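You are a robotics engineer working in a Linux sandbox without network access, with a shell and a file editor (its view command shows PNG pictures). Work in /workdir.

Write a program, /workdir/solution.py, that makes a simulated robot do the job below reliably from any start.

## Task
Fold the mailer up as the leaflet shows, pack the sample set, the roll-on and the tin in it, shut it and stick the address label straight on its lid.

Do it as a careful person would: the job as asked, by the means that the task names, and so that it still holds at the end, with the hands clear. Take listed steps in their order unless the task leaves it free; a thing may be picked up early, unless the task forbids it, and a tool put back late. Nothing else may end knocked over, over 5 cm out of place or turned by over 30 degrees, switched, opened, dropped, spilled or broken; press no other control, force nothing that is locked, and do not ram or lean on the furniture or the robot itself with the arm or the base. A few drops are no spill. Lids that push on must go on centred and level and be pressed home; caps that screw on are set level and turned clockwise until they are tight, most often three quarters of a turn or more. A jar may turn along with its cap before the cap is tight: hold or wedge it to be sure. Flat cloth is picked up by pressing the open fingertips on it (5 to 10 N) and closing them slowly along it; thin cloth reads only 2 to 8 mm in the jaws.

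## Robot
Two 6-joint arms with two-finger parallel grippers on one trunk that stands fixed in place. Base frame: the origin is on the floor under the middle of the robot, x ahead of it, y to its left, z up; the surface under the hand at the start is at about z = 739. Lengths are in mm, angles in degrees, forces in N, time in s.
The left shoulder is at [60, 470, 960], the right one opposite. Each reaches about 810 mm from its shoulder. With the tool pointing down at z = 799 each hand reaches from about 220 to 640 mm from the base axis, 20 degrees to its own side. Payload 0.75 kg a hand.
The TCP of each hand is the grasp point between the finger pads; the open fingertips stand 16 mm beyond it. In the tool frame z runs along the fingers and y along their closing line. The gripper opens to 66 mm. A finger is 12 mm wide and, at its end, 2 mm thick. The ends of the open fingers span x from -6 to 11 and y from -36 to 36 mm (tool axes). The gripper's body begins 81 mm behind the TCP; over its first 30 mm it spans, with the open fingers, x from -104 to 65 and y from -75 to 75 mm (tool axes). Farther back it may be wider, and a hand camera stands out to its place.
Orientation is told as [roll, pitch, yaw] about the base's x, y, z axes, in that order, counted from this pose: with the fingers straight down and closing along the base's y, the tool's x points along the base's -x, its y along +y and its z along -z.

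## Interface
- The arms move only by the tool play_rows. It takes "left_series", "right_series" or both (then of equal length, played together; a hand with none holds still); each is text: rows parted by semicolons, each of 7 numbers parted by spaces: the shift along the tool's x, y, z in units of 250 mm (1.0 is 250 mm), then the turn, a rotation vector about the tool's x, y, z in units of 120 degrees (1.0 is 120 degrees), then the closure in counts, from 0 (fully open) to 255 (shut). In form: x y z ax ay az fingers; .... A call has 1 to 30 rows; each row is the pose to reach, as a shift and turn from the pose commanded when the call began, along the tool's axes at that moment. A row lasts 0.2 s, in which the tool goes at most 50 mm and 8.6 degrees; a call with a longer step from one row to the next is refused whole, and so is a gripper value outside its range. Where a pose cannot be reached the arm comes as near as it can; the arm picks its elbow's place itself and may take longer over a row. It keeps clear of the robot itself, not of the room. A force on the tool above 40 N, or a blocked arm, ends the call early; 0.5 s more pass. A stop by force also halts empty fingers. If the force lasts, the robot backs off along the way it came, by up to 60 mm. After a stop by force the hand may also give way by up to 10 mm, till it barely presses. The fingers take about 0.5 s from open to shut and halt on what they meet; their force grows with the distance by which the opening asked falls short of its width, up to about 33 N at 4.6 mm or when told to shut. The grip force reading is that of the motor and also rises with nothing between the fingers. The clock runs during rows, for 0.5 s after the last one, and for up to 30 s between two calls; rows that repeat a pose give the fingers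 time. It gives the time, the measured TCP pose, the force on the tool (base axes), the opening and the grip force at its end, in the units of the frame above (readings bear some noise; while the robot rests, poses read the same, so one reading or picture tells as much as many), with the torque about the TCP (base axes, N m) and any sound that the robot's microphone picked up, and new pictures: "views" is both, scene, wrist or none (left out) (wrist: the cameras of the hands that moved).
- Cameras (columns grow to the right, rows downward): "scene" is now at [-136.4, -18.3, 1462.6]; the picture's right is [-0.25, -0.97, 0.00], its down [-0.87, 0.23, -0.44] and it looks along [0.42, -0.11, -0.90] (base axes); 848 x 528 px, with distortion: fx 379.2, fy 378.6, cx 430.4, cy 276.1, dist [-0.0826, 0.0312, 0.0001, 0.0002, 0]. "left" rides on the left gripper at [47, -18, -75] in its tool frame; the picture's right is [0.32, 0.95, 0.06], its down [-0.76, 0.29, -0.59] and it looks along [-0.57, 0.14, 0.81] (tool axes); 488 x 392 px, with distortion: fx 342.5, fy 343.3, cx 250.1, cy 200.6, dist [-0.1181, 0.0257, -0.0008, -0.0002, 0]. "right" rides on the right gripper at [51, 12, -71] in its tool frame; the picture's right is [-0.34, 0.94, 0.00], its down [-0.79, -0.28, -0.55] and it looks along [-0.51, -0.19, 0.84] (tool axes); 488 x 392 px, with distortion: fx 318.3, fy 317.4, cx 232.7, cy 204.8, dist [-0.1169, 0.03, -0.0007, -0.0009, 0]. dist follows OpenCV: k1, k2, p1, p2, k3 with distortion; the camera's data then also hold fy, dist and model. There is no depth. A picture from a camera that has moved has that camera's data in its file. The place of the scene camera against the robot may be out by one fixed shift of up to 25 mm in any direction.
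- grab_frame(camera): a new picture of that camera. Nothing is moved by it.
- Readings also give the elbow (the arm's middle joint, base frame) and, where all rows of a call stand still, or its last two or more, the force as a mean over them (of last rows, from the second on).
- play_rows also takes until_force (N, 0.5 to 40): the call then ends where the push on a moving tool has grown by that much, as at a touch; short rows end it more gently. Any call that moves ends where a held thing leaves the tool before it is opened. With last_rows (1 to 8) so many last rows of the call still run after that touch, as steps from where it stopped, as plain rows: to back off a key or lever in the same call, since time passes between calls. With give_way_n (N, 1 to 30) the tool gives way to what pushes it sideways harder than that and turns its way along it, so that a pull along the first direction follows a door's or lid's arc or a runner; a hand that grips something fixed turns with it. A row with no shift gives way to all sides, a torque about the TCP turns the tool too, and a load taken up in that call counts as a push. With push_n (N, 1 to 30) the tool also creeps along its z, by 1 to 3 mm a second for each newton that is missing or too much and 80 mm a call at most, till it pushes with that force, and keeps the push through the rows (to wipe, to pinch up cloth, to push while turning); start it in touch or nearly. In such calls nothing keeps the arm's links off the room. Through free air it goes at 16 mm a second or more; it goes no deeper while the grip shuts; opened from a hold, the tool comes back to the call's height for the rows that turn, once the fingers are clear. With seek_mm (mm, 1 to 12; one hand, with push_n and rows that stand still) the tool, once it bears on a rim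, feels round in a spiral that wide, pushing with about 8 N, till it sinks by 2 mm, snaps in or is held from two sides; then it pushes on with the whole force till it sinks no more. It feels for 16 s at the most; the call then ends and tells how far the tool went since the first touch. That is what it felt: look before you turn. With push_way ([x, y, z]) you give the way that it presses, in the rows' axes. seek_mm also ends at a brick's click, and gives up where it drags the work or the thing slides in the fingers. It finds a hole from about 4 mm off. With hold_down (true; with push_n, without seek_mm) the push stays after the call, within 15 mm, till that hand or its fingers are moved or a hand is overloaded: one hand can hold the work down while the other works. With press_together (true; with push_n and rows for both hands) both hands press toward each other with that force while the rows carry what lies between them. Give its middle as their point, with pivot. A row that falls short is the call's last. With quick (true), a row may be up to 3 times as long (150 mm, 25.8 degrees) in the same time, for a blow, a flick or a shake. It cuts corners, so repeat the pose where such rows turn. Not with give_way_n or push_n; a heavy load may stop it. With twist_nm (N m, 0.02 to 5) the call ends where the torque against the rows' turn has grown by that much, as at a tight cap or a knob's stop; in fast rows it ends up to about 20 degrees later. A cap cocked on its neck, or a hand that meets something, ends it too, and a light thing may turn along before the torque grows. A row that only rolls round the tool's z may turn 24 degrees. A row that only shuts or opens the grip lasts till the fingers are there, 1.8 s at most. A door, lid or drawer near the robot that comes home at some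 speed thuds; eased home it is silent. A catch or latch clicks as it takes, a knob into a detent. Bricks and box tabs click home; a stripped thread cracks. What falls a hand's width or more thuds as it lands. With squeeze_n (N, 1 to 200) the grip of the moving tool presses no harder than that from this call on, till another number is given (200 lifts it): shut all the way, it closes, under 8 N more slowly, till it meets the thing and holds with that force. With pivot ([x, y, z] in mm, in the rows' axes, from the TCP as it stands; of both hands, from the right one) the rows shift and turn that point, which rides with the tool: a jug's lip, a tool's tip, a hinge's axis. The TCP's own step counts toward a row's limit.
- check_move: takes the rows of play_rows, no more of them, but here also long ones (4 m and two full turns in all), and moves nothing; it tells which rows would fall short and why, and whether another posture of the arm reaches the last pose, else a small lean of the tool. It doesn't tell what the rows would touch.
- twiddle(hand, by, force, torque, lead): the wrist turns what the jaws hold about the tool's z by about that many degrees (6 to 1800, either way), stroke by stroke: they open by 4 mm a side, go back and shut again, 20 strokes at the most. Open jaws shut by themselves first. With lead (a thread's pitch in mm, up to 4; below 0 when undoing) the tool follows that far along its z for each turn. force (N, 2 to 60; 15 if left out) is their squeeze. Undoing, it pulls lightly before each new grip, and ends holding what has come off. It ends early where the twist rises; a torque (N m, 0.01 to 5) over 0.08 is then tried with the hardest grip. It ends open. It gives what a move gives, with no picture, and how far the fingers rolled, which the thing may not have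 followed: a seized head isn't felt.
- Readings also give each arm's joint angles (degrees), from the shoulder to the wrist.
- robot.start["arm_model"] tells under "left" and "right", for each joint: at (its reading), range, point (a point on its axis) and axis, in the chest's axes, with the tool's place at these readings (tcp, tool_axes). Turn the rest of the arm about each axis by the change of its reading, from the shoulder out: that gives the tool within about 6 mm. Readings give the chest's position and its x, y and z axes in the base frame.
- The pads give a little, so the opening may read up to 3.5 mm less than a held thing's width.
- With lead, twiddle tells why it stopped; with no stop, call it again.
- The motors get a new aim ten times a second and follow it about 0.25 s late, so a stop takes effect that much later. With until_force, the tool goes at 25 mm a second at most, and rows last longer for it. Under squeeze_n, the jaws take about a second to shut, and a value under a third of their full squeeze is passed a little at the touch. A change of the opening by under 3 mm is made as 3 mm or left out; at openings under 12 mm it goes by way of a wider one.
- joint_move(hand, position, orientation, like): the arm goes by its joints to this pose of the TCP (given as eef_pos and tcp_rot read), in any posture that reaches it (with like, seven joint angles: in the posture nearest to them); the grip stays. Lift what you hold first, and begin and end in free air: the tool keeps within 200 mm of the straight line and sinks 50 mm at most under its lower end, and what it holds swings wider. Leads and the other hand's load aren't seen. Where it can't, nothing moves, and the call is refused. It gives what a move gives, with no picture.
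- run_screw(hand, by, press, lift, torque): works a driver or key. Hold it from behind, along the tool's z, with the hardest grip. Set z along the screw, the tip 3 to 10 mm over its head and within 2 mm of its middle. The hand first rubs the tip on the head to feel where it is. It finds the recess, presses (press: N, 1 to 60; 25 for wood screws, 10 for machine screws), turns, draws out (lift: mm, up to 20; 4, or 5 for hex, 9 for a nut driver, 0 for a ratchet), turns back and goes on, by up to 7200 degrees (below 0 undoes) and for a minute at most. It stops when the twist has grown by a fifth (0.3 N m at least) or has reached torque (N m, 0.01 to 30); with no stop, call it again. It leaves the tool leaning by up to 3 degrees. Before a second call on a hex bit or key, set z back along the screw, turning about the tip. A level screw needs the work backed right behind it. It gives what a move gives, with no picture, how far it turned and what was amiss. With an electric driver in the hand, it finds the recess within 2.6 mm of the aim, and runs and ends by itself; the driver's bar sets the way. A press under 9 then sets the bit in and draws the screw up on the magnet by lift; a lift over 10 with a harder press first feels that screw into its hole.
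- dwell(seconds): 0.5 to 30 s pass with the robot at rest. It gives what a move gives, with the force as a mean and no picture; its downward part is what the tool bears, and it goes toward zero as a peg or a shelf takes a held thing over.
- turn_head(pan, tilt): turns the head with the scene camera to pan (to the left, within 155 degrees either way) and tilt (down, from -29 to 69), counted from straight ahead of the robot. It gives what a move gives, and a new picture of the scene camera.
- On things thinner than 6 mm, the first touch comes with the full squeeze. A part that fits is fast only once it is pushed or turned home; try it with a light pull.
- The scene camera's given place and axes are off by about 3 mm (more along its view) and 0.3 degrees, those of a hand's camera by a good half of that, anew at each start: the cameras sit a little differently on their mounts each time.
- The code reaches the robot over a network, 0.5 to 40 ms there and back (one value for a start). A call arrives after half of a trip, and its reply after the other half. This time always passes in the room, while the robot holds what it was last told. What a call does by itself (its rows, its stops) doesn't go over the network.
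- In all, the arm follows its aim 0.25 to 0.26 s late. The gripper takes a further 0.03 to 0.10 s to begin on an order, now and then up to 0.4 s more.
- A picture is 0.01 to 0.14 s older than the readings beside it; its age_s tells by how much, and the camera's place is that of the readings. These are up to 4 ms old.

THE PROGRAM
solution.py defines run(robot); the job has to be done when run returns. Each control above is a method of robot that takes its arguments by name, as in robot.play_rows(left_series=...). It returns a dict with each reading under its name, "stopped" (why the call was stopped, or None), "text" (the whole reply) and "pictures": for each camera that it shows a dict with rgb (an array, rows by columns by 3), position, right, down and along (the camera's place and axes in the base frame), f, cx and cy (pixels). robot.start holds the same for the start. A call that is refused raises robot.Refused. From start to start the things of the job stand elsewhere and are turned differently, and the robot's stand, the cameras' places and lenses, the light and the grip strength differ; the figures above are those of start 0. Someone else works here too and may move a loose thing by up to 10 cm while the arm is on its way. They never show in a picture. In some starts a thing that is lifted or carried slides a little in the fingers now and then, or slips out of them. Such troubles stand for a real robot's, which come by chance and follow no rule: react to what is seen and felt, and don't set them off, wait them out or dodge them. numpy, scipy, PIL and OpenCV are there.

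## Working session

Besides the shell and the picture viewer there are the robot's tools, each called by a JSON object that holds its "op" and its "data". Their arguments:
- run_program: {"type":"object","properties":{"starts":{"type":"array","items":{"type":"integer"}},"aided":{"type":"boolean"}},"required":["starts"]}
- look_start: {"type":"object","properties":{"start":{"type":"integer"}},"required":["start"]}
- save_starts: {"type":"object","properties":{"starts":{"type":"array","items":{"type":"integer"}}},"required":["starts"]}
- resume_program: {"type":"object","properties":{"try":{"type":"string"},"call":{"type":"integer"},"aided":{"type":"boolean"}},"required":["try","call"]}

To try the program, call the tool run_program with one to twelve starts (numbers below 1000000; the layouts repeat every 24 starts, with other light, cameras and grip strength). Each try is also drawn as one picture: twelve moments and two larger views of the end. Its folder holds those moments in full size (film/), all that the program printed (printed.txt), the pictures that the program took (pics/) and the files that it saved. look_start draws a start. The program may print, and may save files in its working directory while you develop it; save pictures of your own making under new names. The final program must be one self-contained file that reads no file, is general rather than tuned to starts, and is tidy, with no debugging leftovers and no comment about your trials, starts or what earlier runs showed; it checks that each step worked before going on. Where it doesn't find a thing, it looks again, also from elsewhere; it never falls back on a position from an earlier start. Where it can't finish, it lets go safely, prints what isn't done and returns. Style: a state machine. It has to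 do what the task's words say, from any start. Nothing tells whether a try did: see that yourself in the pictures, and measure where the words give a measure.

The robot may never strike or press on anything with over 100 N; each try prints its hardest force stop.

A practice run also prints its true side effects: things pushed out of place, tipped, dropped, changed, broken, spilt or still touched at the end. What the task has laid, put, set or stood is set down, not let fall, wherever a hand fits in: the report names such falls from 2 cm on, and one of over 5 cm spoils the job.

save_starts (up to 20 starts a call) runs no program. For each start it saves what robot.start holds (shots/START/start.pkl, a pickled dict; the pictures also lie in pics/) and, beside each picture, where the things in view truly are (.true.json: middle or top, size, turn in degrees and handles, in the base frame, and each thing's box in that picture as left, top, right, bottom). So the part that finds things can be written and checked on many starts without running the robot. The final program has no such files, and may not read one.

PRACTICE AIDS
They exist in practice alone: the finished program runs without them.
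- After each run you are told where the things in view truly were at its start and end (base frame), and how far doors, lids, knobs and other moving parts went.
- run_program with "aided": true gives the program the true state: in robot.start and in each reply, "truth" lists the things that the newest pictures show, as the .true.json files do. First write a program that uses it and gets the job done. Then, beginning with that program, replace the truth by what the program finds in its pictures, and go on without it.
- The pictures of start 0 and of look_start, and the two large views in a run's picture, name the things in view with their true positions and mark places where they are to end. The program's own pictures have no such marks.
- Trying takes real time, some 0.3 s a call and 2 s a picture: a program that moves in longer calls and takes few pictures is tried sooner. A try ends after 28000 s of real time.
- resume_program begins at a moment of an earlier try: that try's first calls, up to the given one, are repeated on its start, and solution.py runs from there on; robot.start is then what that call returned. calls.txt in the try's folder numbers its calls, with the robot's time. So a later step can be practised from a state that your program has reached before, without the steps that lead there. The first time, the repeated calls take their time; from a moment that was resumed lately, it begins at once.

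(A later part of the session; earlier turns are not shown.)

```bash
cd /workdir; cat dev/src/80_job.py; cat dev/build.py; ls dev; cat dev/t36.py; cat dev/t32b.py; cat dev/ed.py
```

```text
# ---------------------------------------------------------------- the job

State = Enum("State", "MEASURE SURVEY LAY_OUT START_BACK_WALL MOVE_UP START_FRONT_WALL FOLD_FRONT_WALL "
                      "FOLD_RIGHT_EARS ROLL_RIGHT_SIDE FOLD_LEFT_EARS ROLL_LEFT_SIDE PACK CLEAR_WALLS FOLD_LID_FLAPS SHUT "
                      "PEEL_LABEL STICK_LABEL SMOOTH_LABEL DONE GIVE_UP")
PARTS = {"folding the mailer": State.ROLL_LEFT_SIDE, "packing the goods": State.PACK, "shutting the lid": State.SHUT,
         "sticking the label on": State.SMOOTH_LABEL}
TRIES = 6
MOST_VISITS = 20
LEFT_SIDE_PLACE = spot(385, -10)
PACKING_PLACE = spot(379, -7)


class Job:
    """The state machine. Each state's method does what is still missing of its step, checks it and names the next state."""

    def __init__(self, rig, eyes):
        self.rig, self.eyes = rig, eyes
        self.folding, self.carrying, self.labelling = (work(rig, eyes) for work in (Folding, Carrying, Labelling))
        self.state = State.MEASURE
        self.visits, self.failures, self.tab_clicks = Counter(), Counter(), Counter()

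    def run(self):
        while self.state not in (State.DONE, State.GIVE_UP):
            reached = self.state
            self.step()
        if self.state == State.GIVE_UP:
            self.let_go(SIDES)
            print("Not done:", ", ".join(part for part, last in PARTS.items() if reached.value <= last.value))

    def step(self):
        state = self.state
        self.visits[state] += 1
        try:
            self.state = getattr(self, state.name.lower())()
        except Trouble as trouble:
            print(f"{state.name}: {trouble}")
            self.failures[state] += 1
            self.let_go(side for side, arm in self.rig.arms.items() if not arm.hold)
        if self.failures[state] >= TRIES or self.visits[self.state] >= MOST_VISITS:
            self.state = State.GIVE_UP

    def let_go(self, sides):
        for side in sides:
            try:
                self.folding.release(side)
            except Trouble as trouble:
                print(f"letting go: {trouble}")

    def fold(self, name):
        return self.eyes.mailer.folds[name]

    def check_fold(self, name, least, most=180):
        check(least <= self.fold(name) <= most, f"the {name} stands at {self.fold(name):.0f} degrees")

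    def check_shut(self):
        self.check_fold("lid", 87)
        check(self.eyes.mailer.tucked_in(), "the tuck flap is outside the front wall")

    def lies_at(self, place, distance=14, angle=5):
        return np.all(np.less(gap(self.eyes.mailer.place, place), (distance, angle)))

    def places(self):
        """Where the mailer is to lie while it is flat, while its walls are raised, and while its right side is rolled."""
        feeder = replace(LABEL, size=vec(142, 120), place=self.eyes.label.place @ spot(31, 0)).edges()[0]
        edge = self.eyes.table_edge[1, 3]
        flat = spot(min(305, -apply(inverse(self.eyes.leaflet), (322, -65, 0))[1]), min(-65, max(edge - 340, feeder[:, 1].max() + 160)))
        beside_feeder = (feeder[:, 1] + np.interp(feeder[:, 0], (385, 420), (375, 295))).max()
        return flat, spot(395, min(40, edge - 175)), spot(398, max(40, beside_feeder))

    def slide(self, place):
        for _ in range(3):
            if not self.lies_at(place):
                self.folding.slide_blank(place)
        check(self.lies_at(place), "the blank has not followed the fingers")

    def measure(self):
        for side in SIDES:
            self.eyes.clear_view(side)
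        self.eyes.find_blank()
        self.eyes.calibrate_arms()
        return State.SURVEY

    def survey(self):
        self.eyes.survey_table()
        return State.LAY_OUT

    def lay_out(self):
        """Parks the goods, one at a time, and slides the blank square in front of the robot."""
        self.eyes.observe()
        self.eyes.review_goods()
        flat, *later = self.places()
        blank = [panel.outline for panel in PANELS.values()]
        low_parts = [rectangle(225, 330) - (17, 0), rectangle(120, 500)]
        wanted = swept(blank + [rectangle(70, 400) + (95, 0)], flat, flat) + swept(low_parts, flat, *later, LEFT_SIDE_PLACE)
        square = self.lies_at(flat)
        moves = self.carrying.plan_parking(wanted if square else swept(blank, self.eyes.mailer.place, flat), wanted)
        if moves:
            self.carrying.park(*moves[0])
        elif square:
            return State.START_BACK_WALL
        else:
            self.slide(flat)
        return State.LAY_OUT

    def start_back_wall(self):
        if self.fold("left back ear") < 9:
            self.folding.hold_down("right", (48, -20, CARD), attitude(-90), 26)
            self.folding.crank_back_ear()
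            self.check_fold("left back ear", 9)
        self.folding.hold_down("right", (-10, -20, CARD), attitude(-90), 20)
        self.folding.lift_back_wall()
        self.check_fold("back wall", 30)
        return State.MOVE_UP

    def move_up(self):
        self.slide(self.places()[1])
        return State.START_FRONT_WALL

    def start_front_wall(self):
        self.folding.lift_front_wall()
        self.check_fold("front wall", 14)
        return State.FOLD_FRONT_WALL

    def fold_front_wall(self):
        self.folding.hold_down("left", (-5, 162, CARD), attitude(90, 18, 90), 20, FULL_OPENING)
        self.folding.fold_front_wall(152)
        self.check_fold("front wall", 78, 102)
        return State.FOLD_RIGHT_EARS

    def hold_back_wall(self):
        """Sees to it that the left hand holds the back wall upright, with room for the right hand beside the mailer."""
        if self.rig.arms["left"].hold == Hold.BACK_WALL and self.fold("back wall") < 80:
            self.folding.release("left")
        if self.rig.arms["left"].hold != Hold.BACK_WALL:
            self.folding.hold_down("right", (-22, -55, CARD), attitude(-90), 20)
            self.folding.hold_back_wall()
            self.folding.release("right")
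        self.eyes.find_label()
        self.eyes.observe()
        if not self.lies_at(self.places()[2], 8, 3):
            self.folding.slide_held("left", self.places()[2])
        self.check_fold("back wall", 80)

    def hold_front_wall(self):
        if self.rig.arms["right"].hold != Hold.FRONT_WALL:
            self.folding.hold_front_wall()

    def fold_ears(self, side):
        for end, motion in (("back", self.folding.roll_back_ear), ("front", self.folding.twist_front_ear)):
            if self.fold(f"{side} {end} ear") < 68:
                motion(side, 155)
                self.check_fold(f"{side} {end} ear", 68)

    def roll_side(self, side):
        outer = side + " outer wall"
        if self.failures[self.state]:
            self.eyes.observe(None, outer, side + " wall top", outer)
        if self.fold(outer) < 25:
            self.folding.raise_side(side)
            self.check_fold(outer, 25)
        if self.fold(outer) < 82 or not self.tab_clicks[side]:
            clicks = self.rig.clicks
            try:
                self.folding.roll_side(side, LEFT_SIDE_PLACE)
                if self.rig.clicks == clicks:
                    self.folding.latch_side(side)
                self.folding.seat_side(side)
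            finally:
                self.tab_clicks[side] += self.rig.clicks - clicks
        check(self.tab_clicks[side], f"the {side} tabs have not clicked in")
        self.check_fold(outer, 82)

    def fold_right_ears(self):
        self.hold_back_wall()
        self.fold_ears("right")
        if self.fold("front wall") < 82.5:
            self.folding.twist_front_ear("right", 135)
        return State.ROLL_RIGHT_SIDE

    def roll_right_side(self):
        self.hold_back_wall()
        self.roll_side("right")
        return State.FOLD_LEFT_EARS

    def fold_left_ears(self):
        self.hold_front_wall()
        self.fold_ears("left")
        return State.ROLL_LEFT_SIDE

    def roll_left_side(self):
        self.hold_front_wall()
        self.roll_side("left")
        return State.PACK

    def put_in_place(self, distance, angle):
        """Slides the open mailer back within reach of both hands if it has strayed too far."""
        self.eyes.observe()
        if not self.lies_at(PACKING_PLACE, distance, angle):
            self.folding.release("left")
            self.hold_front_wall()
            self.folding.slide_held("right", PACKING_PLACE)

    def pack(self):
        """Packs one of the goods. If it can, the light roll-on goes last, so that the fingers do not nudge it later."""
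        def effort(name):
            solid = self.eyes.goods[name]
            graspable = self.carrying.choose_grasp(name, solid, PACKING_RAKES, lambda *_: [])
            return not graspable, name == "roll-on", np.linalg.norm(solid.place[:2, 3] - self.rig.arms["left"].shoulder)

        self.put_in_place(18, 7)
        if self.rig.arms["right"].hold:
            self.folding.release("right")
            self.eyes.observe()
        self.eyes.review_goods()
        self.eyes.note_packed()
        if self.eyes.goods:
            self.carrying.pack(min(self.eyes.goods, key=effort))
        return State.PACK if self.eyes.goods else State.CLEAR_WALLS

    def clear_walls(self):
        name = max(self.eyes.packed, key=lambda name: overstep(self.eyes.packed[name]))
        if overstep(self.eyes.packed[name]) < 0 or self.visits[self.state] > len(GOODS):
            return State.FOLD_LID_FLAPS
        self.carrying.draw_inward(name)
        return State.CLEAR_WALLS

    def fold_lid_flaps(self):
        self.put_in_place(14, 5)
        for side in SIDES:
            wing = side + " lid wing"
            if self.fold(wing) < 86:
                self.folding.hold_wall_top(OTHER[side])
                if self.fold(wing) < 55:
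                    self.folding.twist_wing(side, 134)
                    self.check_fold(wing, 55)
                self.folding.roll_wing(side, 157 + 3 * min(2, self.failures[self.state]))
                self.check_fold(wing, 86)
        self.folding.hold_wall_top("left")
        self.folding.twist_tuck(100)
        self.check_fold("tuck flap", 40)
        return State.SHUT

    def shut(self):
        self.eyes.observe(None, "lid", "tuck flap", "lid")
        if self.fold("lid") < 66 or not self.eyes.mailer.tucked_in():
            self.folding.hold_wall_top("left")
            self.folding.tuck_in()
            self.folding.release("left")
        self.folding.press_lid()
        self.check_shut()
        return State.PEEL_LABEL

    def peel_label(self):
        self.eyes.find_label()
        self.labelling.peel()
        return State.STICK_LABEL

    def stick_label(self):
        if self.rig.arms["right"].hold != Hold.LABEL:
            return State.SMOOTH_LABEL if self.labelling.laid else State.PEEL_LABEL
        self.labelling.stick()
        return State.SMOOTH_LABEL

    def smooth_label(self):
        place = self.labelling.smooth()
        self.check_shut()
        check(abs(heading(place[:3, 0])) < 6, "the label is not straight")
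        return State.DONE


def run(robot):
    rig = Rig(robot)
    Job(rig, Eyes(rig)).run()
import glob,sys
def text(): return '\n\n'.join(open(f).read().rstrip('\n')+'\n' for f in sorted(glob.glob('/workdir/dev/src/[0-9]*.py')))
def load(env,d='/workdir/dev/src'):
    for f in sorted(glob.glob(d+'/[0-9]*.py')): exec(compile(open(f).read(),f,'exec'),env)
if __name__=='__main__': open('/workdir/solution.py','w').write(text())
S.py
__pycache__
blank.py
build.py
cal0.pkl
cal1.pkl
clr.py
core.py
crop.py
d1.py
d2.py
d3.py
des.py
e_.py
ed.py
exp.py
fin
harness.py
l0.py
l1.py
lab.py
last
lines.pkl
loader.py
mont.py
o1
o2
old_hands3.py
old_hands7.py
old_harness7.py
ov
p2.sh
pre1.py
q1.py
q2.py
q3.py
q4.py
show
sim.py
src
t1.py
t10.py
t11.py
t12.py
t13.py
t14.py
t15.py
t16.py
t17.py
t18.py
t19.py
t2.py
t20.py
t21.py
t22.py
t23.py
t24.py
t25.py
t25m.py
t26.py
t27.py
t28.py
t29.py
t3.py
t30.py
t31.py
t32.py
t32b.py
t33.py
t34.py
t35.py
t36.py
t37.py
t37b.py
t38.py
t39.py
t4.py
t40.py
t41.py
t42.py
t43.py
t44.py
t45.py
t46.py
t47.py
t48.py
t49.py
t5.py
t6.py
t7.py
t8.py
t9.py
top.py
viz.py
# dry run with goods moved at random before packing
from t32b import *
import t32b
rng=np.random.default_rng(int(sys.argv[1]))
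def mover(e):
    n=rng.choice(list(e.goods)); g=e.goods[n]
    room=room_around([e.mailer.corners()[0]]+[o.corners() for k,o in e.goods.items() if k!=n])
    while True:
        d,a=rng.uniform(40,100),rng.uniform(0,360); h=g.moved(spot(d*cos(a),d*sin(a))@g.place@spot(0,0,rng.uniform(-30,30))); c=h.corners()
        if c[:,0].min()>192 and room[TABLE.cover([c])>0].min()>4 and apply(inverse(e.table_edge),c)[:,1].max()<0 and apply(inverse(e.leaflet),c)[:,1].max()<-15: break
    e.goods[n]=h; e.rig.J.log.append('MOVED %s%s'%(n[0],showp(h.place)))
V=t32b.V=False
import io,contextlib
for k in range(12):
    b=io.StringIO(); t=time.time()
    with contextlib.redirect_stdout(b): dry(k,vec(-1,0,0,2,2,0),mover)
    s=b.getvalue(); print(k,'%.0fs'%(time.time()-t),re.sub(r' \S+=\d+','',s[s.index('MOVED'):]).strip(),*re.findall(r'\S+=[01]\b',s),flush=True)
# kinematic dry run of parking and packing, with clearance along all rows
from t32 import *
class Dry(Rig):
    def call(s,*a,**k): pass
    def swing(s,side,ways): a=s.arms[side]; a.q=a.posture_for(ways); a.aim=Way(ways[0].pose,a.aim.opening); a.command=a.holding
    def move_both(s,paths,speed=160,**k):
        for side,ws in in_rows(paths,{h:s.arms[h].aim for h in paths},speed).items():
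            a=s.arms[side]; ob=s.J.eyes.obstacles(); by=caller(('30_motion','t32b'))
            for w in ws:
                q,m=a.angles_for(w.pose,a.q); check(m<2,'no reach '+by); a.q=q; s.t+=.2; s.tc+=.2*(a.hold==Hold.GOODS)
                for n,(F_,lo,hi) in ob.items():
                    if n in GOODS or s.J.eyes.mailer.folds['back wall']<45 and n in PANELS or n=='floor': continue
                    p=apply(inverse(F_)@w.pose,hand_points(max(w.opening,a.opening*(a.hold==Hold.GOODS)))); d=np.linalg.norm(p-np.clip(p,lo,hi),axis=1).min()
                    if d<s.near.get((by,short(n)),6): s.near[by,short(n)]=d
            a.aim=ws[-1]; a.opening=ws[-1].opening or s.w
def dry(k,offs=None,moved=None):
    J=setup(k); rig=J.rig; rig.__class__=Dry; rig.J=J; rig.near={}; rig.t=rig.tc=0; rig.w=0; e=J.eyes; C=J.carrying; del C.park
    if offs is not None: rig.arms['left'].offsets=offs
    def look(n): rig.w=e.goods[n].size[1]; J.log.append(n[0]+showp(e.goods[n].place)); return e.goods[n]
    C.look_closely=look; e.look_inside=lambda:None; J.folding.release=lambda s:None; dn=C.draw_nearer
    C.draw_nearer=lambda n,*a:(J.log.append('DRAW '+n[0]+showp(e.goods[n].place)),dn(n,*a))[1]
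    try:
        for i in range(12):
            if J.lay_out()!=State.LAY_OUT: break
        e.mailer=Mailer(PACKING_PLACE).folded(BOX); J.log.append('PACK')
        if moved: moved(e)
        while J.pack()==State.PACK: pass
    except Trouble as t: J.log.append('TROUBLE %s'%t)
    print(k,'%.0fs carry %.0fs'%(rig.t,rig.tc),*(l for l in J.log if V or l[0].isupper()),*('%s/%s=%.0f'%(*k,d) for k,d in rig.near.items()),flush=True)
V=len(sys.argv)>2
if __name__=='__main__':
    for k in eval(sys.argv[1]): dry(k,vec(-1,0,0,2,2,0))
# helper: replace a def (function or method) in a source file by name, or append to the last class
import re,textwrap
def put(path,src):
    path='/workdir/dev/src/'+path; s=open(path).read()
    for m in re.finditer(r'(?ms)^( *)def (\w+)\(.*?(?=^\1def |\Z)',src):
        ind,name,new=m.group(1),m.group(2),m.group(0).rstrip()+'\n'
        o=re.search(r'(?m)^%sdef %s\(.*\n(?:(?:%s .*)?\n)*'%(ind,name,ind),s)
        if o: old=o.group(0); s=s[:o.start()]+new+old[len(old.rstrip())+1:]+s[o.end():]
        else: s=s.rstrip()+('\n\n' if ind else '\n\n\n')+new
    open(path,'w').write(s)
def drop(path,*names):
    path='/workdir/dev/src/'+path; s=open(path).read()
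    for n in names:
        s,k=re.subn(r'(?m)^( *)def %s\(.*\n(?:(?:\1 .*)?\n)*'%n,'',s); assert k==1,n
    open(path,'w').write(s)
def sub(path,*pairs):
    path='/workdir/dev/src/'+path; s=open(path).read()
    for a,b in zip(pairs[::2],pairs[1::2]): assert a in s,a; s=s.replace(a,b)
    open(path,'w').write(s)
```

```bash
cd /workdir; cat dev/src/30_motion.py; sed -n 1,175p dev/src/60_hands.py
```

```text
# ---------------------------------------------------------------- moving the arms

class Trouble(Exception):
    """A step did not work."""


class Refusal(Trouble):
    """The robot would not take a call."""


def check(condition, complaint):
    if not condition:
        raise Trouble(complaint)


Hold = Enum("Hold", "PRESS FRONT_WALL BACK_WALL GOODS LABEL")
# Low and high corners of the gripper's rail, motor, two cameras and wrist, in the tool's axes.
HAND_BOXES = (((-22, -75, -97), (17, 75, -73)), ((-36, -50, -97), (0, 50, -85)), ((-117, -23, -135), (10, 23, -95)),
              ((38, -28, -95), (68, 28, -70)), ((-30, -30, -220), (30, 30, -135)))
HAND_BODY = np.concatenate([list(itertools.product(*map(steps, low, high, [14] * 3))) for low, high in HAND_BOXES])


def hand_points(opening):
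    """Points all over the hand, in the tool's axes."""
    return np.concatenate([HAND_BODY, [(x * (6 + 0.35 * back), y * (opening / 2 + 2 + 0.35 * back), FINGERTIP - back)
                                       for x in (-1, 0, 1) for y in (-1, 1) for back in range(0, 70, 11)]])


@dataclass
class Way:
    """A pose of the TCP, with the opening of the jaws and the force that the tool is to exert there."""

    pose: np.ndarray
    opening: float = 0.0
    push: np.ndarray = field(default_factory=lambda: np.zeros(3))

    def carried(self, T):
        return Way(T @ self.pose, self.opening, T[:3, :3] @ self.push)

    def shifted(self, shift):
        return Way(pose(shift) @ self.pose, self.opening)

    def raised(self, height):
        return self.shifted((0, 0, height))

    def withdrawn(self, distance):
        return self.shifted(-distance * self.pose[:3, 2])

    def opened(self, opening):
        return replace(self, opening=opening)

    def pushing(self, force):
        return replace(self, push=np.array(force, float))

    def toward(self, other, t):
        return Way(blend(self.pose, other.pose, t), self.opening + (other.opening - self.opening) * t,
                   self.push + (other.push - self.push) * t)


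def attitude(spin=0.0, lean=0.0, toward=0.0):
    """Tool axes: pointing down, spun about the upright, the wrist then leant toward a compass heading."""
    return turn((-sin(toward), cos(toward), 0), lean) @ turn("z", spin) @ TOOL_DOWN


def fingertip_at(point, axes, opening=0.0, finger=0):
    """The way that puts the end of one finger's pad (-1, +1), or the middle between them (0), on a point."""
    return Way(pose(point, axes) @ pose((0, -finger * opening / 2, -FINGERTIP)), opening)


class Arm:
    """One arm. Aims are true poses over the table; commands lead them by the sag and friction of the joints."""

    SAG = vec(0, 0.28, 0.1, 0, 0, 0)
    SAG_PER_LEVER = vec(0, 3.15, 2.45, 3.0, 1.6, 0)
    FRICTION = vec(0.32, 0.02, 0.36, 0.3, 0.2, 0.35)
    FRICTION_PER_LEVER = vec(0, 1.8, 0.75, 0, 0, 0)
    GIVE = vec(0.8, 0.2, 0.28, 0.7, 1.0, 5.0)

    def __init__(self, start, side):
        self.side = side
        self.joints = Kinematics(start, side)
        self.footing = pose((0, 0, -ROUGH_TABLE_HEIGHT))
        self.offsets = np.zeros(6)
        self.shoulder = self.joints.points[0, :2]
        self.hold = None
        self.read(start)
        self.camera = inverse(self.reading) @ Picture(start["pictures"][side]).T
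        self.command = self.reading
        self.aim = Way(self.pose, self.opening)

    def read(self, reply):
        self.reading = read_pose(reply, self.side)
        self.q = self.joints.solve(self.reading, np.array(reply[self.side + "_joint angles"])[self.joints.used])[0]
        self.force = np.array(reply[self.side + "_force"])
        self.opening = reply[self.side + "_opening"]

    def pose_at(self, q):
        return self.footing @ self.joints.forward(q + self.offsets)[0]

    @property
    def pose(self):
        return self.pose_at(self.q)

    @property
    def holding(self):
        """The command that keeps the arm where it is, as after a stop."""
        return self.joints.forward(self.q + self.lead(self.q, np.zeros(3))[0])[0]

    @property
    def lag(self):
        return self.pose[:3, 3] - self.aim.pose[:3, 3]

    def angles_for(self, T, near):
        q, miss = self.joints.solve(inverse(self.footing) @ T, near + self.offsets)
        return q - self.offsets, miss

    def lead(self, q, push):
        """How far the command has to lead each joint to stand at q, and how much more to move it."""
        tool, points, axes = self.joints.forward(q)
        speeds = np.cross(axes, tool[:3, 3] - points) / 1000
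        wrist = np.cross(axes, points[4] - points)[:, 2] / 1000 * (np.arange(6) < 3)
        lever = (wrist + speeds[:, 2]) / 2
        return (self.SAG + self.SAG_PER_LEVER * lever + self.GIVE * (speeds @ push),
                self.FRICTION + self.FRICTION_PER_LEVER * np.abs(lever))

    def commands(self, ways):
        q = self.q
        lead, friction = self.lead(q, self.aim.push)
        sense = np.clip((self.joints.solve(self.command, q)[0] - lead - q) / friction, -1, 1)
        before = self.angles_for(self.aim.pose, q)[0] + lead
        commands = []
        for way in ways:
            q, miss = self.angles_for(way.pose, q)
            if miss > 2:
                raise Trouble(f"the {self.side} arm does not reach {way.pose[:3, 3].round()}")
            lead, friction = self.lead(q, way.push)
            sense = np.clip(sense + (q + lead - before) / 0.12, -1, 1)
            before = q + lead
            low, high = self.joints.range.T
            commands.append(self.joints.forward(np.clip(before + friction * sense, low + 1, high - 1))[0])
        return commands

    def room(self, q, ways):
        """How far (degrees, up to 20) the joints stay from their limits when they follow these ways from q."""
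        room, (low, high) = 20.0, self.joints.range.T
        for way in in_rows({self.side: ways}, {self.side: ways[0]}, 400, 20)[self.side]:
            previous, (q, miss) = q, self.angles_for(way.pose, q)
            room = min(room, (q - low).min() - miss, (high - q).min() - miss, 80 - np.abs(q - previous).max(), 20 - 20 * miss)
            if room < 0:
                break
        return room

    def postures(self, ways):
        """Joint angles at the first of these ways from which all of them can be followed, each with its room."""
        for wrist in ((0, 50, 0), (0, 50, 120), (0, 50, -120), (0, -40, 0), (0, -40, 120), (0, -40, -120)):
            q = self.angles_for(ways[0].pose, vec(45, 35, 85, *wrist))[0]
            room = self.room(q, ways)
            if room > 1:
                yield q, room

    def can_follow(self, ways):
        return any(room > 2.5 for _, room in self.postures(ways))

    def posture_for(self, ways):
        postures = list(self.postures(ways))
        check(postures, f"the {self.side} arm has no posture for {ways[-1].pose[:3, 3].round()}")
        return max(postures, key=lambda posture: posture[1] - np.abs(posture[0] - self.q).max() / 40)[0]


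def in_rows(paths, starts, speed, swing=6.5):
    """Cuts the paths of one or both hands, way by way in step, into rows of 0.2 s."""
    rows = {side: [] for side in paths}
    last = dict(starts)
    for i in range(max(map(len, paths.values()))):
        goal = {side: path[min(i, len(path) - 1)] for side, path in paths.items()}
        count = 1
        for side in paths:
            distance, angle = gap(last[side].pose, goal[side].pose)
            count = max(count, math.ceil(distance / (0.2 * speed) - 0.01), math.ceil(angle / swing - 0.01))
        for side in paths:
            rows[side] += [last[side].toward(goal[side], (k + 1) / count) for k in range(count)]
        last = goal
    return rows


def shortfall(reply):
    """What a reply tells of rows that were out of reach by more than a little."""
    text = " ".join(f"{key}: {value}" for key, value in reply.items() if "out of reach" in key)
    misses = np.array(re.findall(r"short by ([\d.]+) mm and ([\d.]+) degrees", text), float)
    return "" if misses.size and np.all(misses < (6, 3)) else text


class Rig:
    """Both arms, and the calls that move them."""

    def __init__(self, robot):
        self.robot = robot
        self.arms = {side: Arm(robot.start, side) for side in SIDES}
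        self.reply = robot.start
        self.clicks = 0

    def call(self, control, **arguments):
        try:
            self.reply = getattr(self.robot, control)(**arguments)
        except self.robot.Refused as refusal:
            raise Refusal(f"{control} was refused: {refusal}") from None
        self.clicks += str(self.reply.get("heard")).count("click")
        for side, arm in self.arms.items():
            if side + "_eef_pos" in self.reply:
                arm.read(self.reply)
        return self.reply

    def wait(self, seconds):
        self.call("dwell", seconds=seconds)

    def move(self, side, *ways, speed=160, **options):
        self.move_both({side: ways}, speed, **options)

    def move_both(self, paths, speed=160, **options):
        aims = in_rows(paths, {side: self.arms[side].aim for side in paths}, speed)
        rows = {side: [Way(T, way.opening) for T, way in zip(self.arms[side].commands(ways), ways)] for side, ways in aims.items()}
        while all(rows.values()):
            rows = in_rows(rows, {side: Way(self.arms[side].command, self.arms[side].aim.opening) for side in paths}, 240, 8.4)
            done = self.play({side: ways[:30] for side, ways in rows.items()}, options)
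            rows = {side: ways[done:] for side, ways in rows.items()}
        for side, ways in aims.items():
            self.arms[side].aim = ways[-1]

    def play(self, rows, options):
        """Plays rows of commands and tells how many were played; card sliding out of the jaws only interrupts them."""
        series = {}
        for side, ways in rows.items():
            lines = []
            for way in ways:
                step = inverse(self.arms[side].command) @ way.pose
                numbers = np.r_[step[:3, 3] / 250, rotvec(step[:3, :3]) / 120]
                closure = round(255 * (1 - np.clip(way.opening / FULL_OPENING, 0, 1)))
                lines.append(" ".join(f"{number:.6f}" for number in numbers) + f" {closure}")
            series[side + "_series"] = ";".join(lines)
        reply = self.call("play_rows", **series, **options)
        stopped = reply["stopped"] or shortfall(reply)
        row = re.search(r"stopped in row (\d+)", stopped)
        done = min(int(row[1]), len(lines)) if row else len(lines)
        for side, ways in rows.items():
            arm = self.arms[side]
            arm.command = arm.holding if stopped else ways[-1].pose
            arm.aim = Way(arm.pose, ways[done - 1].opening)
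        if reply["stopped"]:
            self.press_again(SIDES.keys() - rows.keys())
        if stopped and ("left the tool" not in stopped or any(self.arms[side].hold == Hold.GOODS for side in rows)):
            raise Trouble(f"the move was stopped: {stopped}")
        return done

    def press_again(self, sides):
        """A stop also slackens an arm that was at rest, which then has to take up its push anew."""
        for side in sides:
            arm = self.arms[side]
            arm.command = arm.holding
            if arm.aim.push.any():
                self.move(side, arm.aim)

    def swing(self, side, ways):
        """Goes through free air to the first of these ways, in a posture that suits all of them."""
        arm = self.arms[side]
        start, goal = arm.q, arm.posture_for(ways)
        try:
            self.move_joints(side, goal)
        except Refusal:
            for share in (0.3, 0.7, 1.0):
                self.move_joints(side, start + share * (goal - start))
        arm.aim = Way(ways[0].pose, arm.aim.opening)

    def move_joints(self, side, q):
        arm = self.arms[side]
        q = np.clip(q + arm.lead(q, np.zeros(3))[0], *(arm.joints.range + (1, -1)).T)
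        command = arm.joints.forward(q)[0]
        like = np.zeros(7)
        like[arm.joints.used] = q
        orientation = Rotation.from_matrix(command[:3, :3] @ TOOL_DOWN).as_euler("xyz", degrees=True)
        reply = self.call("joint_move", hand=side, position=command[:3, 3].tolist(), orientation=orientation.tolist(),
                          like=like.tolist())
        arm.command = arm.holding if reply["stopped"] else command
        arm.aim = Way(arm.pose, arm.aim.opening)
        if reply["stopped"]:
            self.press_again([OTHER[side]])
            raise Trouble(f"the move was stopped: {reply['stopped']}")
# ---------------------------------------------------------------- handwork on the mailer

CREASE_STIFFNESS = 0.024
SETTING_TIME = 8
FULL_SQUEEZE = 200
RIDING_LEAN = 69
HOLDING_FORCE = {Hold.BACK_WALL: 11, Hold.FRONT_WALL: 18}


def spring_force(name, fold, rest, radius):
    """About how hard a panel pushes back, at this distance from its crease."""
    return CREASE_STIFFNESS * PANELS[name].width * np.clip(fold - rest, 0, 8 + 0.4 * fold) / radius


def set_after(fold):
    """About where a crease comes to rest after it has been held at this fold."""
    return 0.68 * (fold - 19)


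def on_face(mailer, name, point, axes, gap=0.0):
    """The shut fingertips against the outer face of a panel, at a point of the blank. The axes are in the mailer's frame."""
    frame, axes = mailer.frame(name), mailer.place[:3, :3] @ axes
    bulge = np.abs(frame[:3, 2] @ axes) @ (6, 2, 0)
    return fingertip_at(apply(frame, (*point, -bulge - gap)), axes)


def astride(way, frame, gap):
    """Keeps the leading fingertip of this way where it is, and opens the jaws till the other is behind a panel."""
    axes, tip = way.pose[:3, :3], apply(way.pose, (0, 0, FINGERTIP))
    slope = axes[:, 1] @ frame[:3, 2]
    opening = np.clip((apply(inverse(frame), tip)[2] + gap) / abs(slope), 0, FULL_OPENING)
    return fingertip_at(tip, axes, opening, np.sign(slope)).pushing(way.push)


def pinching(mailer, name, point, spin, opening=0.0, skew=0.0):
    """The fingers on both faces of a panel, pointing at its crease, with their ends on a point of the blank."""
    axes = turn("z", skew) @ attitude(spin, 90, heading(PANELS[name].outward))
    return fingertip_at((*point, CARD / 2), axes, opening).carried(mailer.frame(name))


class Hands:
    """Comings, goings and holds of the hands. Ways are drawn up in the mailer's frame."""

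    def __init__(self, rig, eyes):
        self.rig = rig
        self.arms = rig.arms
        self.eyes = eyes

    @property
    def mailer(self):
        return self.eyes.mailer

    def tip(self, point, axes, opening=0.0, finger=0):
        return fingertip_at(point, axes, opening, finger).carried(self.mailer.place)

    def reaching(self, side, point, spin, veer=0.0):
        """Tool axes for a fingertip at this point of the table: leant toward the shoulder as far as the reach asks."""
        back = self.arms[side].shoulder - point[:2]
        return attitude(spin, np.interp(np.linalg.norm(back), (540, 690), (0, 50)), heading(back) + veer)

    def station(self, side, way):
        """The same attitude at the hand's waiting place, where it has room to turn."""
        return Way(pose((350, np.clip(self.mailer.place[1, 3], -60, 60) + SIDES[side] * 280, 230), way.pose[:3, :3]), way.opening)

    def round_lid(self, side, way):
        """Out to the side from a way, from where the station can be reached without meeting the upright lid."""
        s, (_, y, z) = SIDES[side], way.pose[:3, 3]
        return way.shifted((0, s * max(0, 270 - s * (y - np.clip(self.mailer.place[1, 3], -60, 60))), max(0, 130 - z)))

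    def prepare(self, side, *ways):
        if self.arms[side].hold:
            self.release(side)
        self.rig.swing(side, [self.station(side, ways[0]), *ways])

    def approach(self, side, plan, *loose):
        """Takes the hand to the first way of a plan (lists of ways), looks from there and draws the plan up afresh."""
        ways = sum(plan(), [])
        self.prepare(side, *ways)
        self.rig.move(side, ways[0])
        self.eyes.observe(side, *loose)
        check(gap(plan()[0][0].pose, ways[0].pose)[0] < 50, "the mailer is no longer as it was")
        return plan()

    def leave(self, side, *ways, looking_at=None):
        """Follows these ways, looks how the folds that are named (with the angles hoped for) stand, and goes to the station."""
        arm, station = self.arms[side], self.station(side, ways[-1])
        self.rig.move(side, *ways)
        if looking_at:
            self.eyes.expect(looking_at)
            self.eyes.observe(side, *looking_at)
        if arm.room(arm.q, [arm.aim, station]) > 0:
            self.rig.move(side, station)
        else:
            self.rig.swing(side, [station])

    def release(self, side):
        """Unloads a hand, opens it unless it only presses, and takes it away."""
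        arm = self.arms[side]
        hold, arm.hold = arm.hold, None
        way = Way(arm.pose, arm.aim.opening)
        if gap(way.pose, self.station(side, way).pose)[0] < 30:
            return
        free = way if hold == Hold.PRESS else way.opened(max(way.opening, arm.opening + 16))
        self.rig.move(side, way, free, squeeze_n=FULL_SQUEEZE)
        clear = np.clip(200 - way.pose[2, 3], 0, 110)
        away = free.raised(clear) if way.pose[2, 2] < -0.85 else free.withdrawn(0.8 * clear)
        self.leave(side, away, self.round_lid(side, away))

    def hold_down(self, side, point, axes, force, opening=0.0):
        def plan():
            return [[self.tip(point, axes, opening).raised(height) for height in (110, 0)]]

        self.touch_down({side: self.approach(side, plan)[0][-1]}, force)
        self.arms[side].hold = Hold.PRESS

    def hold_wall_top(self, side):
        s = SIDES[side]
        if not self.arms[side].hold:
            self.hold_down(side, (-30, s * 89.5, 78), attitude(-s * 90, 35, s * 90), 16, 30)

    def touch_down(self, ways, force, height=110):
        """Sets the fingertips down and presses from where they have come to rest."""
        self.rig.move_both({side: [*map(way.raised, (height, 12, 4, 1.5)), way.raised(1.5).pushing((0, 0, -5))] for side, way in ways.items()})
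        self.rig.move_both({side: [Way(self.arms[side].pose, way.opening).pushing((0, 0, -force))] for side, way in ways.items()})

    def drag(self, sides, start, goal):
        """Slides what these hands press on or grip from one place on the table to another."""
        paths = {}
        for side in sides:
            ways = [self.arms[side].aim.carried(blend(start, goal, t) @ inverse(start)) for t in np.linspace(0, 1, 7)]
            paths[side] = [b.pushing((0, 0, -6) + 2.5 * unit(b.pose[:3, 3] - a.pose[:3, 3])) for a, b in zip(ways, ways[1:])]
        self.rig.move_both(paths, speed=50)


class Folding(Hands):
    """The motions that fold the mailer."""

    def slide_blank(self, goal):
        """Slides the blank over the table with a fingertip of each hand."""
        holds = {}
        for side, s in SIDES.items():
            on_wall, on_ear = apply(self.mailer.place, [(30, s * 150, CARD), (100, s * 125, CARD)])
            point = on_wall if on_wall[0] > 290 else on_ear
            holds[side] = fingertip_at(point, self.reaching(side, point, heading(self.mailer.place[:3, 0])))
            self.prepare(side, holds[side], holds[side].carried(goal @ inverse(self.mailer.place)))
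        self.touch_down(holds, 6)
        self.drag(SIDES, self.mailer.place, goal)
        self.eyes.mailer = self.mailer.moved(goal)
        self.rig.move_both({side: [arm.aim.raised(5), arm.aim.raised(100), self.station(side, arm.aim)] for side, arm in self.arms.items()})
        self.eyes.observe()

    def slide_held(self, side, goal):
        """Slides the mailer with the hand that holds it."""
        self.drag([side], self.mailer.place, goal)
        self.bear_down(side)
        self.eyes.mailer = self.mailer.moved(goal)
        self.eyes.observe()

    def flap_finger(self, name, along, spin, rake=0.0):
        """Gives the ways of the outer open finger at a flap's free edge: by fold, distance beyond the edge and lean."""
        panel = PANELS[name]
        finger = int(np.sign(attitude(spin)[:, 1] @ panel.outward))

        def way(fold, beyond, lean=12, opening=FULL_OPENING):
            point = apply(panel.swing(fold), (*panel.point(along, panel.length + beyond), 0))
            return self.tip(point, attitude(spin, lean, heading(panel.outward)) @ turn("y", -rake), opening, finger)

        return way

    def crank_back_ear(self, far=50):
        """Lifts the flat left back ear off the table by friction on its free edge, so that it keeps a slight fold."""
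        name = "left back ear"
        finger, arm = self.flap_finger(name, 76, 0), self.arms["left"]

        def inward(fold):
```

```bash
cd /workdir; cat dev/t32.py; cat dev/ov dev/fin
```

```text
# parking plans and pack-graspability over the layouts
from harness import *
import viz
LINES=pickle.load(open('lines.pkl','rb'))
def F(**k): return {n:k[short(n)] for n in PANELS if short(n) in k}
BOX=F(fw=90,bw=90,lfe=90,lbe=90,low=90,lwt=90,liw=90,rfe=90,rbe=90,row=90,rwt=90,riw=90)
def setup(k):
    st,tr,tz=viz.shot(k); R=type('R',(),dict(start=st)); rig=Rig(R); e=Eyes(rig); J=Job(rig,e)
    e.label=replace(LABEL,place=spot(*tr['address label']['centre'][:2],tr['address label']['yaw']+90)); e.table_edge,e.leaflet=LINES[k]
    e.mailer=Mailer(spot(*tr['mailer']['centre'][:2],tr['mailer']['yaw']+90))
    e.goods={n:replace(g,size=vec(*tr[n]['size'][:2]),place=spot(*tr[n]['centre'][:2],tr[n]['yaw'])) for n,g in GOODS.items()}
    e.observe=lambda *a:e.mailer; e.review_goods=lambda:None; J.log=[]
    def park(n,p):
        C=J.carrying; ok=C.choose_grasp(n,e.goods[n],PARKING_RAKES,lambda s,r:[C.grasp(replace(s,place=p),r)])[0]
        J.log.append('%s%s>%s%s'%(n[0],showp(e.goods[n].place),showp(p),'' if ok else '!!')); e.goods[n]=replace(e.goods[n],place=p)
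    def slide(p): J.log.append('slide'+showp(p)); e.mailer=e.mailer.moved(p)
    J.carrying.park=park; J.slide=slide; return J
px=lambda p:np.array([[(460-q[1])/2,(720-q[0])/2] for q in p]).astype(np.int32)
def draw(J,k):
    e=J.eyes; im=np.full((280,330,3),40,np.uint8)
    for c in e.mailer.corners(): cv2.polylines(im,[px(c)],True,(170,150,240))
    for c in Mailer(J.places()[0]).corners(): cv2.polylines(im,[px(c)],True,(70,70,100))
    for g in e.goods.values(): cv2.polylines(im,[px(g.corners())],True,(0,255,255))
    for L in (e.table_edge,e.leaflet): cv2.polylines(im,[px(apply(L,[(-900,0,0),(900,0,0)]))],False,(255,255,255))
    for x in range(200,800,100):
        for y in range(-200,500,100): cv2.circle(im,tuple(px([(x,y)])[0].tolist()),2 if y==0 else 1,(255,120,0),-1)
    cv2.putText(im,str(k),(3,14),0,.5,(0,255,255)); return im
if __name__=='__main__':
    ims=[]
    for k in eval(sys.argv[1]):
        J=setup(k); e=J.eyes; g0=dict(e.goods)
        for i in range(9):
            if J.lay_out()!=State.LAY_OUT: break
        e.mailer=Mailer(PACKING_PLACE).folded(BOX); im=draw(J,k)
        for g in g0.values(): cv2.polylines(im,[px(g.corners())],True,(0,110,0))
        ims.append(im); print(k,'edge %.0f'%e.table_edge[1,3],*J.log,'P2',showp(J.places()[1]),showp(J.places()[2]),end=' | ')
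        C=J.carrying
        while e.goods:
            ok={n:C.choose_grasp(n,g,PACKING_RAKES,lambda *_:[]) for n,g in e.goods.items()}; ok={n:v for n,v in ok.items() if v[0]}
            if not ok: print('STUCK',list(e.goods),end=''); break
            n=next(iter(ok)); print(n[0],ok[n][1],end=' '); del e.goods[n]
        print()
    viz.sheet(ims,4)
#!/usr/bin/env python3
import sys,re,glob
for f in sorted(glob.glob('/workdir/runs/%s*/out.txt'%sys.argv[1]),key=lambda r:int(r.split('start')[1].split('/')[0])):
    t=open(f,errors='ignore').read(); n=0; o=[]
    for m in re.finditer(r'(?m)^(?:  |## )(\d+) |([A-Z_]{4,}: .*|letting go.*|[A-Za-z]*Error.*|^END.*)',t):
        if m[1]: n=m[1]
        else: o.append('%s %s'%(n,m[2].replace('the move was stopped: ','')[:130]))
    print(f.split('/')[3],'; '.join(o))
#!/usr/bin/env python3
# final true state of runs
import sys,glob; sys.path.insert(0,'/workdir/dev')
from harness import *
for run in sorted(glob.glob('/workdir/runs/%s*'%sys.argv[1]),key=lambda r:int(r.split('start')[1])):
    with open(run+'/states.pkl','rb') as g:
        try:
            while True: d=pickle.load(g)
        except EOFError: pass
    r=TRig.__new__(TRig); r.__dict__.update(d,local=False); M=r.real(); o=[]
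    for n in (*GOODS,'address label'):
        t=r.truth[n]; o.append('%s(%s y%.0f t%.0f)'%(n[0],iv(apply(inverse(M.place),apply(r.W,t['centre'])-(0,0,r.tz))),wrap(t['yaw']-heading(M.place[:3,0])+90*(n not in GOODS),180),t['tilt']))
    txt=open(run+'/out.txt',errors='ignore').read()
    print(run[14:],showp(M.place),*('%s:%.0f'%(short(n),a) for n,a in M.folds.items() if abs(a-90)>3 and n!='floor'),*o,'thuds',txt.count('thud'),'stops',txt.count('STOPPED'))
```

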